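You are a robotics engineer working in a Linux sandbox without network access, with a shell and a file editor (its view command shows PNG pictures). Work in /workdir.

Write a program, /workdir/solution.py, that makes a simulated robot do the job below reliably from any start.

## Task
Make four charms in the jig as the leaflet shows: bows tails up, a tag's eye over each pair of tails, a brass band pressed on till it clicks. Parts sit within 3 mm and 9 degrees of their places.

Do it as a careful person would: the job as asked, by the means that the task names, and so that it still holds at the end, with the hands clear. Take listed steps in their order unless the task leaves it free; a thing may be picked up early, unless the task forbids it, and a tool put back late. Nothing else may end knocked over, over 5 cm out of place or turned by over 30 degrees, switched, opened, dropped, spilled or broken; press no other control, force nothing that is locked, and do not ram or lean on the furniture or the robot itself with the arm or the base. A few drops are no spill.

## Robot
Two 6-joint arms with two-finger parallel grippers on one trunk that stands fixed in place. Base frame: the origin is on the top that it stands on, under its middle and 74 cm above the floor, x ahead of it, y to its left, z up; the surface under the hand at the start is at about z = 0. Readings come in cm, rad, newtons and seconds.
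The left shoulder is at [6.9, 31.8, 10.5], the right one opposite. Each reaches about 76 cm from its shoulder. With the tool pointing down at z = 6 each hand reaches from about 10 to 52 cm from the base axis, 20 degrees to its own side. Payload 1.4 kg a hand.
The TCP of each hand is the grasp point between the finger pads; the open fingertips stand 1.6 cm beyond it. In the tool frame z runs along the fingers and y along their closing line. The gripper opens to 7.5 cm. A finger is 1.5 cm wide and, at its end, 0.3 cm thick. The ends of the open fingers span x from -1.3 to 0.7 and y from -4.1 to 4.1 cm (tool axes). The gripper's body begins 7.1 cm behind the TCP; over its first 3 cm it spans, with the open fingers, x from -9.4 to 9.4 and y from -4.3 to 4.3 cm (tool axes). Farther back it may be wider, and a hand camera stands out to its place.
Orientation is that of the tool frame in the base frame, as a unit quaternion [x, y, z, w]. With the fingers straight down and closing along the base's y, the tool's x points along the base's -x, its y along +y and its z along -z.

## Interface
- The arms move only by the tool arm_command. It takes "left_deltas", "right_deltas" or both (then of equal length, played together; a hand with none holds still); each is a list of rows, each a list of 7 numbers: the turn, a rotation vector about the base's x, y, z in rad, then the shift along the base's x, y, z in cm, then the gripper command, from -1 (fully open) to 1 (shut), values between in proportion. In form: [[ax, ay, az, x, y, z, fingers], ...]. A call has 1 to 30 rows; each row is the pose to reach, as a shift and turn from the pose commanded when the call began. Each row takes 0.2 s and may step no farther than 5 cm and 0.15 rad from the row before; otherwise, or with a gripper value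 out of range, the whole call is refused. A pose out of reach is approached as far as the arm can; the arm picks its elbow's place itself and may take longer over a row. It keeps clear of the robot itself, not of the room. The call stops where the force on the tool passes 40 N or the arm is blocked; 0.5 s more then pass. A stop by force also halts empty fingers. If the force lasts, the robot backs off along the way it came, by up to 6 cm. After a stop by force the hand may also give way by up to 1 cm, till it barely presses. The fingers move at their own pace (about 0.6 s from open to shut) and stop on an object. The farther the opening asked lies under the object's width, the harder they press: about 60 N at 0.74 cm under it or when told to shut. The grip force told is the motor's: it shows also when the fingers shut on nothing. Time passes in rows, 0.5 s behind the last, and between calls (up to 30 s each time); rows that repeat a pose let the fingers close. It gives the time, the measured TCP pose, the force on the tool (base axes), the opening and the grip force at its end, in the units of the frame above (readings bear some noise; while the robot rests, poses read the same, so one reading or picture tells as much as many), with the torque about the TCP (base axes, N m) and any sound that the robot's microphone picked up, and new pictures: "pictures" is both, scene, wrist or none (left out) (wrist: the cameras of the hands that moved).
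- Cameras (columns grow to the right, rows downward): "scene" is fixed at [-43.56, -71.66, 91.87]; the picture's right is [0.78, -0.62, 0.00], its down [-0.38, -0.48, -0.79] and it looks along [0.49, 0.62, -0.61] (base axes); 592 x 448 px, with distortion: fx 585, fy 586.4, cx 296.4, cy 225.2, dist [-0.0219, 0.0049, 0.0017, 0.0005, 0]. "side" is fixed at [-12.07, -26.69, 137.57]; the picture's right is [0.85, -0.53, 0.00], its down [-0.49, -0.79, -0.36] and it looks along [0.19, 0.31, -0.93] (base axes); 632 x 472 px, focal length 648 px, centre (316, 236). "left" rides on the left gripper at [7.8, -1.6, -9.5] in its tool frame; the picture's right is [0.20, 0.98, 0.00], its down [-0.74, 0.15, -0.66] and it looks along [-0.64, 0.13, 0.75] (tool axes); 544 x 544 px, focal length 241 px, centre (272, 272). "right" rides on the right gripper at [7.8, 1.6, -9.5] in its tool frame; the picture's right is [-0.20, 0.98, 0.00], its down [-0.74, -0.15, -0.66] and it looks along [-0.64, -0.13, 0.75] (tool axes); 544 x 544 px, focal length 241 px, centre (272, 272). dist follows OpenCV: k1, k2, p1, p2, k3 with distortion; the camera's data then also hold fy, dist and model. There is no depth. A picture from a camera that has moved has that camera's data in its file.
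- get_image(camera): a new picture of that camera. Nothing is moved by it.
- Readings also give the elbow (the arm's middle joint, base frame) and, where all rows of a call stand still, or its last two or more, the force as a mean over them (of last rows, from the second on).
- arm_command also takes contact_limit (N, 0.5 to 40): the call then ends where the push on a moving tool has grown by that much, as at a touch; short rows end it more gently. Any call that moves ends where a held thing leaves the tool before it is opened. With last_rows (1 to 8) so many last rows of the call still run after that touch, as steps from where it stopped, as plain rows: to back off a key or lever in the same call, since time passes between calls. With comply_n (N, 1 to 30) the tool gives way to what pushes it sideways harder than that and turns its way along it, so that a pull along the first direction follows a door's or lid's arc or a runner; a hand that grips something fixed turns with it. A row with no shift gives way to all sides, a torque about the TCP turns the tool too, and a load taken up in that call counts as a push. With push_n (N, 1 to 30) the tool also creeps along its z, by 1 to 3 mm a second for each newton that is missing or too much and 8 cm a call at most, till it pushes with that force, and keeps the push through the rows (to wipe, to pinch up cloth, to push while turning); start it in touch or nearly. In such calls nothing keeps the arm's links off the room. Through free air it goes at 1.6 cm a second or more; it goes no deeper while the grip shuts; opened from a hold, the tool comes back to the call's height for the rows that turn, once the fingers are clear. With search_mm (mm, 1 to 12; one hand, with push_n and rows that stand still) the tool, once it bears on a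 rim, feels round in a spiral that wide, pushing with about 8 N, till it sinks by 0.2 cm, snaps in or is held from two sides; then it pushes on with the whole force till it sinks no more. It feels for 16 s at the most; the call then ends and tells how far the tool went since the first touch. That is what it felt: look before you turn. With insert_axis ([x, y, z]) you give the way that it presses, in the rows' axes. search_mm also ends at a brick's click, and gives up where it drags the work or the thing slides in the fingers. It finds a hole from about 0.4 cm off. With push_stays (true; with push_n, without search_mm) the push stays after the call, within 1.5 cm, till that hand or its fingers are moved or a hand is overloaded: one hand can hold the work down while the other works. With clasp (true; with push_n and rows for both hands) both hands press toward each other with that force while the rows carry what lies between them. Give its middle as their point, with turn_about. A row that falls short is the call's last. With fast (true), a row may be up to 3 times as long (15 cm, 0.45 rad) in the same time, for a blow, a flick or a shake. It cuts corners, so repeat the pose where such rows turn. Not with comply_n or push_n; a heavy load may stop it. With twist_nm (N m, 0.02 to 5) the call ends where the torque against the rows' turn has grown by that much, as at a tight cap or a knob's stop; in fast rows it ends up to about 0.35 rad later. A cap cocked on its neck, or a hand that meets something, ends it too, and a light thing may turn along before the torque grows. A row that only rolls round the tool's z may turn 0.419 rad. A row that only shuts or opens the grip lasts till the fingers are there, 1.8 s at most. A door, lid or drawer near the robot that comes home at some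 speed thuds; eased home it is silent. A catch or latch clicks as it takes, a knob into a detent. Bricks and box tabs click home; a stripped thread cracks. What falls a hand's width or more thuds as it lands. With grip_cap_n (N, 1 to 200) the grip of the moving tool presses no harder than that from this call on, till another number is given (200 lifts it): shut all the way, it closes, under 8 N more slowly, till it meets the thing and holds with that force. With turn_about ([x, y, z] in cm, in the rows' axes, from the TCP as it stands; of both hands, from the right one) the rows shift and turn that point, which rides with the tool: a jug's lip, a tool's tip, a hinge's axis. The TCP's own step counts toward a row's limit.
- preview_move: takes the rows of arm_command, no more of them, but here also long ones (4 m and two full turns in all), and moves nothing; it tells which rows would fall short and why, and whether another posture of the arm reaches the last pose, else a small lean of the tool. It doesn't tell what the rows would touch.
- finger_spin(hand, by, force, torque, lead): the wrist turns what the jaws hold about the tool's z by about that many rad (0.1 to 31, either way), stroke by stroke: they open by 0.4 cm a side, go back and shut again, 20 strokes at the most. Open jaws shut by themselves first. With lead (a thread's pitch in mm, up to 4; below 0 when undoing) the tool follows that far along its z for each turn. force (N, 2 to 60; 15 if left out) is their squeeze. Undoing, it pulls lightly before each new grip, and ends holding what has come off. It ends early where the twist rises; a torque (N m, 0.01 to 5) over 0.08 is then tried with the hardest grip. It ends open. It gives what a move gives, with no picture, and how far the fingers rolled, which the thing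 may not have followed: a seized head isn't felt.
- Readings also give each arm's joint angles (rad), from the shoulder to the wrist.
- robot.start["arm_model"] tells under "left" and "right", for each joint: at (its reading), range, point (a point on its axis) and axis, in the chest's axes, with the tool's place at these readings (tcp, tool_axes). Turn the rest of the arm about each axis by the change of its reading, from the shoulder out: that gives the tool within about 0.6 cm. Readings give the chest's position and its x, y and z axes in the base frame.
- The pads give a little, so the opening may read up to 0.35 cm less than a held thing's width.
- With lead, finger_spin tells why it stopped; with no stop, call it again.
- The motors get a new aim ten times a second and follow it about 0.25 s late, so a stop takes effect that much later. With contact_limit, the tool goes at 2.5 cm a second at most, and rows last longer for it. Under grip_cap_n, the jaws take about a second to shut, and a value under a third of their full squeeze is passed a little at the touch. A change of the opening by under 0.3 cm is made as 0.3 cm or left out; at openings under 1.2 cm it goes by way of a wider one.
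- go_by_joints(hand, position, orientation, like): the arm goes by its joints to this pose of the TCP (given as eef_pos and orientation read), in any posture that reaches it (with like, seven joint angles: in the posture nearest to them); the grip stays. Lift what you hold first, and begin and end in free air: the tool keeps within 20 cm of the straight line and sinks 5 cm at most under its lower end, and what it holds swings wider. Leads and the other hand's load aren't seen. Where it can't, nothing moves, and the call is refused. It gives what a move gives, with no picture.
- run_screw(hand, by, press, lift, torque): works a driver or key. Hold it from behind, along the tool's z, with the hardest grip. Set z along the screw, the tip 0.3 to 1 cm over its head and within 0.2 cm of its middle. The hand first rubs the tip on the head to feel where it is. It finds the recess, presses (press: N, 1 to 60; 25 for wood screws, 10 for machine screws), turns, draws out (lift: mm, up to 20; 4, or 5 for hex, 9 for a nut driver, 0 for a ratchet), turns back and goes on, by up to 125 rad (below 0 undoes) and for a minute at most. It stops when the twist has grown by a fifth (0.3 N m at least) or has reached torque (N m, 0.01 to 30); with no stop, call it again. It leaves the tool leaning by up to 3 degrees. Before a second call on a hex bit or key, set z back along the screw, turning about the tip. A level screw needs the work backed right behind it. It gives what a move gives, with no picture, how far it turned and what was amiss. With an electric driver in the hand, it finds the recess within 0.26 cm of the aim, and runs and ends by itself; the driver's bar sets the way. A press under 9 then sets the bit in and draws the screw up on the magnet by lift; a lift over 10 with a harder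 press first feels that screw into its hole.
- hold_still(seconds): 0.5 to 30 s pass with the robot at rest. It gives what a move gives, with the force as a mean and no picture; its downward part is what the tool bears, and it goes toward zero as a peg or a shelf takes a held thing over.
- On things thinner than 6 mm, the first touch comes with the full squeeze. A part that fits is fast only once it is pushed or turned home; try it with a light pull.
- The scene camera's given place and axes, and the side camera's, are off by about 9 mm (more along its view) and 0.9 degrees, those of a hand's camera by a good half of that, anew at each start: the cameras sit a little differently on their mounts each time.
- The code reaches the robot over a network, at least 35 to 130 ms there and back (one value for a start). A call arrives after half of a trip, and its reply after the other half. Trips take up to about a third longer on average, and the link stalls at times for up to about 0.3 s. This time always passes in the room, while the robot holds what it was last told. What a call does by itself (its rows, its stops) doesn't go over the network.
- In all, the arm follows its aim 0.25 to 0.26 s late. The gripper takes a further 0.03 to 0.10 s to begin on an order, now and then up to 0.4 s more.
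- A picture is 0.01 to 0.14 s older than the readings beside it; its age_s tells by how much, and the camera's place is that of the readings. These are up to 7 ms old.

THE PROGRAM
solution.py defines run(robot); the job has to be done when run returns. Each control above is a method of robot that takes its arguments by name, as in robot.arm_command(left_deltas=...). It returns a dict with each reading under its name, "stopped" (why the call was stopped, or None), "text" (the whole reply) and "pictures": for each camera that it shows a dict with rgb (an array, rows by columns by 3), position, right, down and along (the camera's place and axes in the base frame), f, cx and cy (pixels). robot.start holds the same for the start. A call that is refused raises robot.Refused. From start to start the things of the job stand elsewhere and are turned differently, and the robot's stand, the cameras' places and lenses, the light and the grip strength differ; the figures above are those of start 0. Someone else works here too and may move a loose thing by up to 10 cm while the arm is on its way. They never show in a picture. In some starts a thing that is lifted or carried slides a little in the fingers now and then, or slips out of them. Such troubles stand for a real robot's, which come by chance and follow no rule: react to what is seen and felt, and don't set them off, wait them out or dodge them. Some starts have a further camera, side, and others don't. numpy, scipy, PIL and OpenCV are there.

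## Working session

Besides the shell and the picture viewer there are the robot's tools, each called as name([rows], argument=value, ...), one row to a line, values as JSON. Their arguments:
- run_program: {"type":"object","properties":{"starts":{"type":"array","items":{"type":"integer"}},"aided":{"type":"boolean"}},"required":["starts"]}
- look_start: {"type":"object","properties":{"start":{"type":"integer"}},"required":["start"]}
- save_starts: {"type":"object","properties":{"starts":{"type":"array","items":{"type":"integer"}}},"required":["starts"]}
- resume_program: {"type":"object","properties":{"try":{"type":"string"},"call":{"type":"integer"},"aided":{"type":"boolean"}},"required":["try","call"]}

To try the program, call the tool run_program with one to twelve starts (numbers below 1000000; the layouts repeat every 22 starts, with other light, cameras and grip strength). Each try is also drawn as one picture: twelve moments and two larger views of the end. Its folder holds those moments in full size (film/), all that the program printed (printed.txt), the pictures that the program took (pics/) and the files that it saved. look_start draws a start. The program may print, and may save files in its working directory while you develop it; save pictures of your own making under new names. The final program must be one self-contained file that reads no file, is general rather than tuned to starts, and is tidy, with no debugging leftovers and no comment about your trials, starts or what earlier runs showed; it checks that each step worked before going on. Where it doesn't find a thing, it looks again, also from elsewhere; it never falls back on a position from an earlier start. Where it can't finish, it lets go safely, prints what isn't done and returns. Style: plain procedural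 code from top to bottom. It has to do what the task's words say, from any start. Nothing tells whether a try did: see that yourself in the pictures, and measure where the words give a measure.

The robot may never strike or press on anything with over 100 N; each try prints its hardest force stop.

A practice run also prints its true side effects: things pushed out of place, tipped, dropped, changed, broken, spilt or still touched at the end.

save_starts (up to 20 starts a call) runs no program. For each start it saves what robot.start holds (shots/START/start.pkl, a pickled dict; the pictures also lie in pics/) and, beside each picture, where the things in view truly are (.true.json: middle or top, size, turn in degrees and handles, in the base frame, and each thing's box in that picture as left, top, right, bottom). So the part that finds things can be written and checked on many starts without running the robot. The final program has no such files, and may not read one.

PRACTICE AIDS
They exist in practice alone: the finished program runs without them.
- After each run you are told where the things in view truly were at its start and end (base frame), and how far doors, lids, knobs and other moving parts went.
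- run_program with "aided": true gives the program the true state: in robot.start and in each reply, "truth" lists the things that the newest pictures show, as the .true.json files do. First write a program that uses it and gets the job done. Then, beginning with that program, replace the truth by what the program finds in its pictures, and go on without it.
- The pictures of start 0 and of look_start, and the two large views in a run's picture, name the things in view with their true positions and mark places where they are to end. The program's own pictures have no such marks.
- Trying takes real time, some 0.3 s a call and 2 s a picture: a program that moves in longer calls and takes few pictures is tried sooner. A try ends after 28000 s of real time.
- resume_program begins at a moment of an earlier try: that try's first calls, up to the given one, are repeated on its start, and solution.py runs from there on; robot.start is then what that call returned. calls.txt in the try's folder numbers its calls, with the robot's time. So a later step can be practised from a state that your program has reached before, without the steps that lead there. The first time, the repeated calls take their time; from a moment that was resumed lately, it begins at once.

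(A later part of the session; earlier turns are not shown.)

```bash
                raise RuntimeError(f'the {kind} did not stay in its seat')
        except (RuntimeError, world['robot'].Refused) as trouble:
            trace('TROUBLE', kind, station, trouble)
            troubles.append(str(trouble))
            searched = False
            if plan and plan['name'] in things:
                things[plan['name']]['doubt'] += 3
            if len(troubles) > 5:
                break
    return troubles[-1] if troubles else f'no {kind} could be taken'


def run(robot):
    begin(robot)
    try:
        survey()
        failed = set()
        for kind, station in ORDER:
            trouble = station not in failed and not any(things[name]['kind'] == kind for name in parts_at(station)) and fit_part(kind, station)
            if trouble:
                failed.add(station)
                print(f'Not done: charm {station + 1}, {kind}: {trouble}.')
                free_hands(station)
        for hand in HANDS:
            park(hand)
        play({hand: [arms[hand]['aim']] for hand in HANDS}, pictures='both')
    except (RuntimeError, robot.Refused) as trouble:
        print(f'Not done: {trouble}.')
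E
python3 - <<'E'
s=open('/workdir/src/f_job.py').read()
s=s.replace('''        T = turn('z', yaw_of(G @ things[name]['pose']) * -1) @ G
        T = seat @ T
''','''        T = seat @ turn('z', -yaw_of(G @ things[name]['pose'])) @ G
''')
open('/workdir/src/f_job.py','w').write(s)
E
python3 mk.py && sed -i 's/def survey(): return True/def survey(): pass/' mk.py
cat > t9.py <<'E'
# offline: survey from logged pictures, then the plans
from lib import *
import sys,time
VERB[0]=False
for d in sys.argv[1:]:
    L=load(d); start_from(L)
    n=next(k for k in range(8,40) if 'grip_cap_n' in L[k][1])
    ks=[k for k in range(2,n) if L[k][2].get('pictures') and max(L[k][2][h+'_finger_gap'] for h in L[k][2]['pictures'] if h in HANDS)>7]
    V=views_from(L,ks); t0=time.time()
    for h in HANDS: calibrate_mount(h,[v for v in V if v['hand']==h][:3])
    take_stock(V[:6])
    for x in loose_parts('band'): del things[x]
    take_stock(V)
    for h in HANDS: arms[h]['q']=parking(h)
    out=['%.0fs'%(time.time()-t0),len(loose_parts('band'))]
    def f(p): return '-' if not p else '%s%.1f%s'%(p['hand'][0],p['cost'],'' if p['station'] is not None else '>(%d,%d,%d)'%tuple(xyy(p['target'])[[0,1,3]]))
    t0=time.time()
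    for _ in range(4):
        p=band_in_the_way()
        if not p: break
        out.append('clr '+f(p)); rest_part(p['name'],p['target'])
    for kind,st in ORDER:
        o=kind[:2]+str(st)+':'
        for _ in range(3):
            p=choose(kind,st); o+=f(p)
            if not p: break
            if p['station'] is None: rest_part(p['name'],shift(z=-p['target'][2,3])@p['target']); things[p['name']].pop('home',None)
            else: things[p['name']].update(station=st,home=('jig',seat_in_jig(kind,st))); break
        out.append(o)
    print(d[4:],*out,'%.0fs'%(time.time()-t0))
E
nproc; ls runs | grep -E '^01[12]_' | xargs -P 4 -n 1 python3 t9.py 2>&1 | cut -c1-250
```

```text
2
start13 10s 4 clr l0.7>(35,20,-30) bo0:l0.2 ta0:l0.5 ba0:l0.4 bo1:l0.3 bo2:l0.3 bo3:l0.3 ta1:l0.6 ta2:l1.0 ta3:r1.0 ba1:l0.5 ba2:l0.4 ba3:r1.0 6s
start11 10s 4 clr r0.7>(32,-20,14) bo0:r0.3 ta0:r0.4 ba0:r0.5 bo1:r0.3 bo2:r0.6 bo3:r0.8 ta1:r0.4 ta2:r0.4 ta3:r0.4 ba1:r0.5 ba2:r0.5 ba3:r0.4 7s
start12 10s 4 clr r1.3>(32,-15,14) bo0:r0.3 ta0:r0.4 ba0:r0.4 bo1:r0.3 bo2:r0.8 bo3:r1.2 ta1:r0.4 ta2:r0.4 ta3:r0.4 ba1:r0.4 ba2:r0.4 ba3:r0.4 8s
start1 10s 3 bo0:l0.2 ta0:l0.5 ba0:l0.4 bo1:l0.3 bo2:l0.3 bo3:l0.7 ta1:r1.2>(15,7,0)l1.7 ta2:r1.1>(32,-2,35)l1.4 ta3:r0.4 ba1:l0.4 ba2:r1.3 ba3:- 11s
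start4 9s 4 bo0:l0.5 ta0:r0.4 ba0:r0.5 bo1:r0.9 bo2:r1.6 bo3:r2.4 ta1:r0.4 ta2:r0.4 ta3:r0.4 ba1:r0.4 ba2:r0.4 ba3:r0.4 6s
start2 10s 4 clr l1.7>(27,17,135) bo0:l0.5 ta0:l1.5>(30,30,70)l2.2 ba0:l0.5 bo1:l0.5 bo2:l0.3 bo3:l0.7 ta1:l1.2>(20,5,0)l2.2 ta2:l0.5 ta3:l1.0 ba1:l0.4 ba2:l0.4 ba3:l0.4 20s
start5 9s 4 bo0:l0.2 ta0:l2.1 ba0:l0.4 bo1:l0.2 bo2:l0.3 bo3:l0.4 ta1:r1.0 ta2:r0.5 ta3:- ba1:l0.6 ba2:r0.5 ba3:r1.0 18s
start3 10s 4 bo0:r0.3 ta0:r0.5 ba0:r0.5 bo1:r0.3 bo2:r0.3 bo3:r0.9 ta1:r0.5 ta2:r0.5 ta3:- ba1:r0.4 ba2:r0.4 ba3:r0.4 24s
start6 9s 4 bo0:r0.4 ta0:r0.5 ba0:r0.5 bo1:r0.8 bo2:r1.4 bo3:r2.2 ta1:r0.5 ta2:r0.5 ta3:r2.2>(22,-35,-35)r1.3 ba1:r0.4 ba2:r0.4 ba3:r0.4 12s
start7 9s 4 bo0:l0.2 ta0:r0.4 ba0:r0.5 bo1:l0.3 bo2:l0.8 bo3:l1.9 ta1:r0.4 ta2:r0.4 ta3:r0.9 ba1:r0.5 ba2:r1.8 ba3:r0.4 6s
start8 11s 4 bo0:l0.2 ta0:l0.5 ba0:l0.4 bo1:l0.3 bo2:l0.3 bo3:l0.3 ta1:l0.5 ta2:r1.6 ta3:r0.5 ba1:l0.4 ba2:l0.5 ba3:r0.6 6s
start9 9s 4 bo0:l0.2 ta0:l1.0 ba0:l0.4 bo1:l0.2 bo2:l0.2 bo3:l0.3 ta1:l0.5 ta2:r1.0 ta3:r0.5 ba1:l1.1 ba2:r0.9 ba3:l0.5 5s
start0 11s 4 bo0:l0.2 ta0:l0.4 ba0:l0.4 bo1:l0.2 bo2:l0.6 bo3:l0.7 ta1:l0.4 ta2:l1.2 ta3:r0.6 ba1:l0.5 ba2:l0.5 ba3:r0.5 6s
start15 11s 4 bo0:l0.3 ta0:r0.5 ba0:r0.5 bo1:l0.3 bo2:l0.9 bo3:l2.0 ta1:r1.0 ta2:r1.0 ta3:r1.0 ba1:r0.5 ba2:r0.5 ba3:r0.5 5s
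start14 11s 4 bo0:l0.6 ta0:l1.3>(10,12,-35)l2.2 ba0:l0.5 bo1:l0.3 bo2:l0.3 bo3:l0.4 ta1:l0.5 ta2:l1.0 ta3:r1.1 ba1:l0.4 ba2:l0.5 ba3:r0.7 12s
start17 10s 4 clr l0.7>(32,10,45) bo0:l0.3 ta0:l0.5 ba0:l0.4 bo1:l0.3 bo2:l0.3 bo3:l0.4 ta1:l1.0 ta2:r1.5 ta3:r0.5 ba1:l1.0 ba2:l0.6 ba3:r0.6 5s
start18 8s 4 clr l1.2>(32,5,75) bo0:l0.2 ta0:r2.1 ba0:l0.5 bo1:l0.6 bo2:l0.6 bo3:l1.3 ta1:r1.0 ta2:r0.5 ta3:r0.5 ba1:l0.4 ba2:r0.5 ba3:r0.5 6s
start20 9s 4 bo0:l0.2 ta0:l0.4 ba0:l0.5 bo1:l0.2 bo2:l0.3 bo3:l0.6 ta1:l0.5 ta2:l1.0 ta3:r0.5 ba1:l1.8 ba2:r1.4 ba3:l0.5 7s
start21 9s 4 clr l0.9>(15,17,150) bo0:l0.2 ta0:r1.2>(22,-5,0)l1.3 ba0:l0.4 bo1:l0.2 bo2:l0.3 bo3:l0.6 ta1:r1.2>(22,-5,0)l1.4 ta2:r1.0 ta3:r0.4 ba1:l2.7 ba2:l0.4 ba3:l1.3 10s
start16 10s 4 bo0:l0.4 ta0:r0.4 ba0:r0.4 bo1:r0.7 bo2:r1.1 bo3:r2.7 ta1:r0.5 ta2:r0.4 ta3:r0.4 ba1:r0.5 ba2:r0.4 ba3:- 76s
start19 8s 4 clr l0.8>(32,12,105) bo0:l0.2 ta0:r1.3>(32,2,-35)l1.3 ba0:l0.4 bo1:l0.2 bo2:l0.3 bo3:l0.6 ta1:l2.9 ta2:r1.5 ta3:r0.5 ba1:l0.5 ba2:l0.6 ba3:- 103s
start10 16s 4 bo0:l0.8 ta0:- ba0:l0.6 bo1:l0.6 bo2:l0.3 bo3:l0.3 ta1:- ta2:l0.5 ta3:l0.5 ba1:l0.6 ba2:l2.2 ba3:r1.3 300s
```

```bash
cd /workdir && wc -l src/*.py && cat src/a_arm.py src/b_shapes.py
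```

```text
  168 src/a_arm.py
  132 src/b_shapes.py
  335 src/c_see.py
  231 src/d_plan.py
  231 src/e_find.py
  346 src/f_job.py
 1443 total
"""Makes four bow charms in the jig: bow, tag, brass band, in the leaflet's order.

Lengths are in cm and angles in rad; a pose is a 4 x 4 matrix. The hand cameras
match the edges of known shapes, and one Kalman filter turns these matches into
the places of the things and the errors of the arms' joints.
"""
import cv2
import numpy as np
from scipy.spatial.transform import Rotation

HANDS = ('left', 'right')
SIDE = {'left': 1, 'right': -1}
DEG = np.pi / 180
EYE = np.eye(4)
inv = np.linalg.inv
norm = np.linalg.norm

world = {}      # the robot, its last reply and the filter's covariance
arms = {}       # per hand: readings, command, joint errors, camera mount
things = {}     # per thing: kind, pose, and the hand that holds it, if any


# ---------------------------------------------------------------- poses

def shift(x=0.0, y=0.0, z=0.0):
    T = np.eye(4)
    T[:3, 3] = x, y, z
    return T


def turn(axis, angle):
    i, j = {'x': (1, 2), 'y': (2, 0), 'z': (0, 1)}[axis]
    T = np.eye(4)
    T[i, i] = T[j, j] = np.cos(angle)
    T[j, i] = np.sin(angle)
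    T[i, j] = -T[j, i]
    return T


def to_pose(v):
    """The pose with rotation vector v[:3] and position v[3:]."""
    T = shift(*v[3:])
    T[:3, :3] = cv2.Rodrigues(np.array(v[:3], float))[0]
    return T


def to_vector(T):
    return np.r_[Rotation.from_matrix(T[:3, :3]).as_rotvec(), T[:3, 3]]


def apply(T, points):
    return np.asarray(points, float) @ T[:3, :3].T + T[:3, 3]


def yaw_of(T):
    return np.arctan2(-T[0, 1], T[1, 1])


def downward(yaw=0.0, lean=0.0):
    """Fingers down; at yaw 0 the camera is on the robot's side, and lean > 0 lowers it."""
    return turn('z', yaw) @ turn('y', np.pi - lean)


# ---------------------------------------------------------------- arms

UPPER, FORE, BEND, DROP = 26.41, 25.22, 0.2402, 7.4
WRIST = np.array([-4.4, 0, -16.63])
LIMITS = np.array([[-2.5, 2.5], [-1.536, 2.059], [0.035, 3.054],
                   [-1.536, 1.536], [0.035, 3.107], [-2.059, 2.059]])


def base_of(hand):
    return np.array([6.0, 30.0 * SIDE[hand], 10.5])


def links(hand, q):
    """The frames of the shoulder, the elbow, the forearm's end and the tool."""
    shoulder = shift(*base_of(hand)) @ turn('z', q[0]) @ shift(x=2)
    elbow = shoulder @ turn('y', q[1]) @ shift(z=UPPER)
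    end = elbow @ turn('y', q[2] - BEND) @ shift(z=FORE)
    wrist = end @ turn('y', q[3] + BEND) @ shift(z=DROP)
    tool = wrist @ turn('x', q[4] - np.pi / 2) @ turn('z', q[5]) @ shift(*-WRIST)
    return shoulder, elbow, end, tool


def forward(hand, q):
    return links(hand, q)[3]


def joints(hand, T):
    """The joint angles for a tool pose; out of reach, those of the stretched arm."""
    w = apply(T, WRIST) - base_of(hand)
    swing = np.arctan2(w[1], w[0])
    M = turn('z', -swing) @ T
    pitch = np.arctan2(M[0, 2], M[2, 2]) % (2 * np.pi)
    r = np.hypot(w[0], w[1]) - 2 - DROP * np.sin(pitch)
    z = w[2] - DROP * np.cos(pitch)
    fold = np.arccos(np.clip((r * r + z * z - UPPER ** 2 - FORE ** 2) / (2 * UPPER * FORE), -1, 1))
    lift = np.arctan2(r, z) - np.arctan2(FORE * np.sin(fold), UPPER + FORE * np.cos(fold))
    return np.array([swing, lift, fold + BEND, pitch - lift - fold - BEND,
                     np.arccos(np.clip(M[1, 2], -1, 1)), np.arctan2(M[1, 0], M[1, 1])])


def grip_for(gap):
    return float(np.clip(1 - gap / 3.76, -1, 1))


def require(condition, trouble):
    if not condition:
        raise RuntimeError(trouble)


def take_readings(reply):
    world['reply'] = reply
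    for hand in HANDS:
        read = shift(*reply[hand + '_eef_pos'])
        read[:3, :3] = Rotation.from_quat(reply[hand + '_orientation']).as_matrix()
        arms[hand].update(read=read, q=joints(hand, read), gap=reply[hand + '_finger_gap'],
                          force=np.array(reply[hand + '_contact_force']))


def play(paths, **options):
    """Sends each hand in paths through its list of poses, given in the motors' terms."""
    count = max(len(path) for path in paths.values())
    for first in range(0, count, 30):
        last = min(first + 30, count)
        rows = {}
        for hand, path in paths.items():
            arm = arms[hand]
            part = [path[min(k, len(path) - 1)] for k in range(first, last)]
            rows[hand + '_deltas'] = [[*map(float, to_vector(T @ inv(arm['aim']))[:3]),
                                       *map(float, (T - arm['aim'])[:3, 3]), arm['grip']] for T in part]
            arm['aim'] = part[-1]
        wanted = {k: v for k, v in options.items() if k != 'pictures' or last == count}
        reply = world['robot'].arm_command(**rows, **wanted)
        take_readings(reply)
        if reply['stopped'] or 'out of reach' in reply['text']:
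            for arm in arms.values():
                arm['aim'] = arm['read']
            raise RuntimeError('the arm was stopped')
    return reply


def joint_path(hand, stops, pace=1.0):
    """Rows that take the arm through these joint angles, easing in and out."""
    q = [joints(hand, arms[hand]['aim']), *stops]
    q = np.vstack([np.linspace(a, b, 25) for a, b in zip(q, q[1:])])
    poses = [forward(hand, row) for row in q]
    steps = [to_vector(inv(a) @ b) for a, b in zip(poses, poses[1:])]
    way = np.cumsum([0] + [max(norm(s[:3]) / 0.145, norm(s[3:]) / 4.8, 1e-9) / pace for s in steps])
    count = int(np.ceil(way[-1])) + 1
    speed = np.minimum(1, np.minimum(np.arange(count) + 0.5, np.arange(count)[::-1] + 0.5))
    marks = np.cumsum(speed) / speed.sum() * way[-1]
    return [forward(hand, [np.interp(m, way, column) for column in q.T]) for m in marks]


def line_path(hand, goal, step=2.0):
    """Rows that take the command straight to goal."""
    aim = arms[hand]['aim']
    v = to_vector(inv(aim) @ goal)
    count = int(np.ceil(max(norm(v[:3]) / 0.1, norm(v[3:]) / step, 1e-9)))
    return [aim @ to_pose(v * (k + 1) / count) for k in range(count)]


def polar(hand, swing, radius, height, lean=0.0):
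    """The joint angles of a pose that faces away from the arm's base."""
    T = shift(*base_of(hand)[:2], height) @ turn('z', swing) @ shift(x=radius) @ downward(0, lean)
    return joints(hand, T)


# ---------------------------------------------------------------- shapes
# A shape is a set of boxes, which hide things and must be kept clear of, and a
# table of points on its edges. A row of that table holds: the point, the edge's
# direction, its outward side, the change of colour to that side (0: any), when
# it is an outline (1: its wall faces the camera, -1: faces away, 0: always) and,
# for a point on the axis of a round rod, the rod's radius and the angle round its end.

ANY, DARKER, LIGHTER = (0, 0, 0), (-0.58, -0.58, -0.58), (0.58, 0.58, 0.58)
GREENER, REDDER, BLUER = (-0.7, 0.7, 0), (0.7, -0.7, 0), (-0.4, -0.2, 0.9)
STATIONS = (9.9, 3.3, -3.3, -9.9)
POCKET_X, SADDLE_X, PLATE, SEAT, TAIL_TOP = 2.05, -1.9, 0.8, 2.6, 4.8
EYE_X = 1.9
FIXTURES = ('jig', 'holder', 'rest')
SLOTS = [(x, y) for x in (-3.2, 3.2) for y in (3.6, -3.6)]
BERTHS = [(-3.0, y) for y in (6.6, 2.2, -2.2, -6.6)]


def box(x0, x1, y0, y1, z0, z1):
    return [[x0, y0, z0], [x1, y1, z1]]


def edge(a, b, out, colour, when=0, spacing=0.45):
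    a, b = np.array(a, float), np.array(b, float)
    count = max(1, round(norm(b - a) / spacing) - 1)
    return [[*(a + (b - a) * (k + 1) / (count + 1)), *(b - a), *out, *colour, when, 0, 0]
            for k in range(count)]


def rim(x0, x1, y0, y1, z, colour, when=0):
    corners = [(x0, y0, z), (x0, y1, z), (x1, y1, z), (x1, y0, z)]
    sides = [(-1, 0, 0), (0, 1, 0), (1, 0, 0), (0, -1, 0)]
    return [row for k in range(4) for row in edge(corners[k], corners[(k + 1) % 4], sides[k], colour, when)]


def arc(x, y, z, radius, colour, when=0, angles=range(0, 360, 30)):
    return [[x + radius * c, y + radius * s, z, -s, c, 0, c, s, 0, *colour, when, 0, 0]
            for c, s in ((np.cos(a * DEG), np.sin(a * DEG)) for a in angles)]


def rod(heights, radius, colour, angles=(0, 180)):
    return [[0, 0, z, 0, 0, 1, 0, 0, 0, *colour, 0, radius, a * DEG] for z in heights for a in angles]


def slab(x, y, height):
    return rim(-x, x, -y, y, height, GREENER, -1) + rim(-x, x, -y, y, 0, GREENER, 1)


def jig_shape():
    boxes, edges = [box(-4.25, 4.25, -15, 15, 0, PLATE)], slab(4.25, 15, PLATE)
    edges += rim(-4.055, -2.945, -5.52, 5.52, PLATE, ANY)
    for x in (-3.25, 3.25):
        for y in (-14, 14):
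            boxes.append(box(x - 0.4, x + 0.4, y - 0.4, y + 0.4, PLATE, 1.02))
            edges += arc(x, y, 1.02, 0.41, LIGHTER, -1)
    for y in STATIONS:
        x0, x1 = SADDLE_X - 0.55, SADDLE_X + 0.55
        boxes += [box(POCKET_X - 1, POCKET_X + 1, y - 2.9, y + 2.9, PLATE, 1.7),
                  box(x0, x1, y - 1.4, y + 1.4, PLATE, SEAT),
                  box(x0, x1, y - 1.4, y - 1, SEAT, 3.3), box(x0, x1, y + 1, y + 1.4, SEAT, 3.3)]
        edges += rim(POCKET_X - 1, POCKET_X + 1, y - 2.9, y + 2.9, 1.7, DARKER)
        edges += rim(x0, x1, y - 1, y + 1, SEAT, DARKER)[:3] + rim(x0, x1, y - 1, y + 1, SEAT, DARKER)[4:7]
        for side in (-1, 1):
            edges += edge((x0, y + side * 1.4, 3.3), (x1, y + side * 1.4, 3.3), (0, side, 0), DARKER, 0, 0.3)
    return boxes, edges


def holder_shape():
    edges = slab(5.2, 7.2, 1.6)
    for x, y in SLOTS:
        edges += rim(x - 0.6, x + 0.6, y - 2.5, y + 2.5, 1.6, LIGHTER, 1)
    return [box(-5.2, 5.2, -7.2, 7.2, 0, 1.6)], edges


def rest_shape():
    boxes = [box(-6.6, 6.6, -8.8, 8.8, 0, 0.8)] + [box(x - 0.3, x + 0.3, -8.3, 8.3, 0.8, 1.8) for x in (-4.8, -1.3)]
    return boxes, slab(6.6, 8.8, 0.8)


def leaflet_shape():
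    slope = np.tan(30 * DEG)
    edges = edge((0, -21, 0.15), (0, 21, 0.15), (-1, 0, 0), GREENER, 0, 1.0)
    for y in (-21.05, 21.05):
        edges += edge((0, y, 0.15), (10 * slope, y, 10.15), (0, np.sign(y), 0), GREENER, 0, 0.7)
    return [box(z * slope, 19.5, -21, 21, z, z + 1.5) for z in np.arange(0, 26, 1.5)], edges


def bow_shape():
    edges = rod(np.arange(2.3, 3.6, 0.2), 0.2, GREENER) + rod([3.64], 0.2, GREENER, (60, 90, 120))
    edges += rod(np.arange(0.9, 1.7, 0.2), 0.36, REDDER)
    return [box(-0.4, 0.4, -2.3, 2.3, 0, 1.8), box(-0.22, 0.22, -0.22, 0.22, 1.8, 4.0)], edges


def tag_shape():
    edges = []
    for z, when in ((0, 1), (0.3, -1)):
        for side in (-1, 1):
            edges += edge((-1.8, side * 0.9, z), (1.8, side * 0.9, z), (0, side, 0), GREENER, when, 0.3)
            edges += arc(side * 1.7, 0, z, 0.9, GREENER, when, np.arange(-75, 76, 15) + 90 - side * 90)
    return [box(-2.4, 2.4, -0.8, 0.8, 0, 0.3)], edges


def band_shape():
    edges = arc(0, 0, 0.92, 0.59, BLUER, 0, range(0, 360, 15)) + arc(0, 0, 0.06, 0.59, BLUER, 1, range(0, 360, 30))
    edges += arc(0, 0, 0.9, 0.27, LIGHTER)
    return [box(-0.55, 0.55, -0.55, 0.55, 0, 0.95)], edges


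SHAPES = {kind: tuple(np.array(rows, float) for rows in make())
          for kind, make in (('jig', jig_shape), ('holder', holder_shape), ('rest', rest_shape),
                             ('leaflet', leaflet_shape), ('bow', bow_shape), ('tag', tag_shape),
                             ('band', band_shape))}

# Corners of the two fingers of the right hand, y counted outward from the pad; the left hand is its mirror image.
FINGERS = np.array([
    [[0.54, 0.027, 1.547], [0.615, 0.276, 1.556], [0.66, 0.76, -1.265], [0.702, 2.366, -5.161],
     [-0.675, -0.025, 1.327], [-3.902, 0.129, -2.667]],
    [[0.522, 0.026, 1.545], [0.601, 0.286, 1.553], [0.609, 0.768, -1.171], [0.597, 2.441, -5.167],
     [-0.608, -0.028, 1.404], [-4.061, 0.138, -2.484]]])
TIP = 1.6


def finger_edges(hand, gap):
    rows = []
    for corners, side, inner_gap in zip(FINGERS, (-SIDE[hand], SIDE[hand]), (4.8, 0.8)):
        c = (corners + [0, gap / 2, 0]) * [1, side, 1]
        rows += edge(c[0], c[1], (0, 0, 1), ANY, 0, 0.08)
        rows += edge(c[1], c[2], (0, side, 0), ANY, 0, 0.22) + edge(c[2], c[3], (0, side, 0), ANY, 0, 0.3)
        if gap > inner_gap:
            rows += edge(c[0], c[4], (0, -side, 0), ANY, 0, 0.25) + edge(c[4], c[5], (0, -side, 0), ANY, 0, 0.35)
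    return np.array(rows)
```

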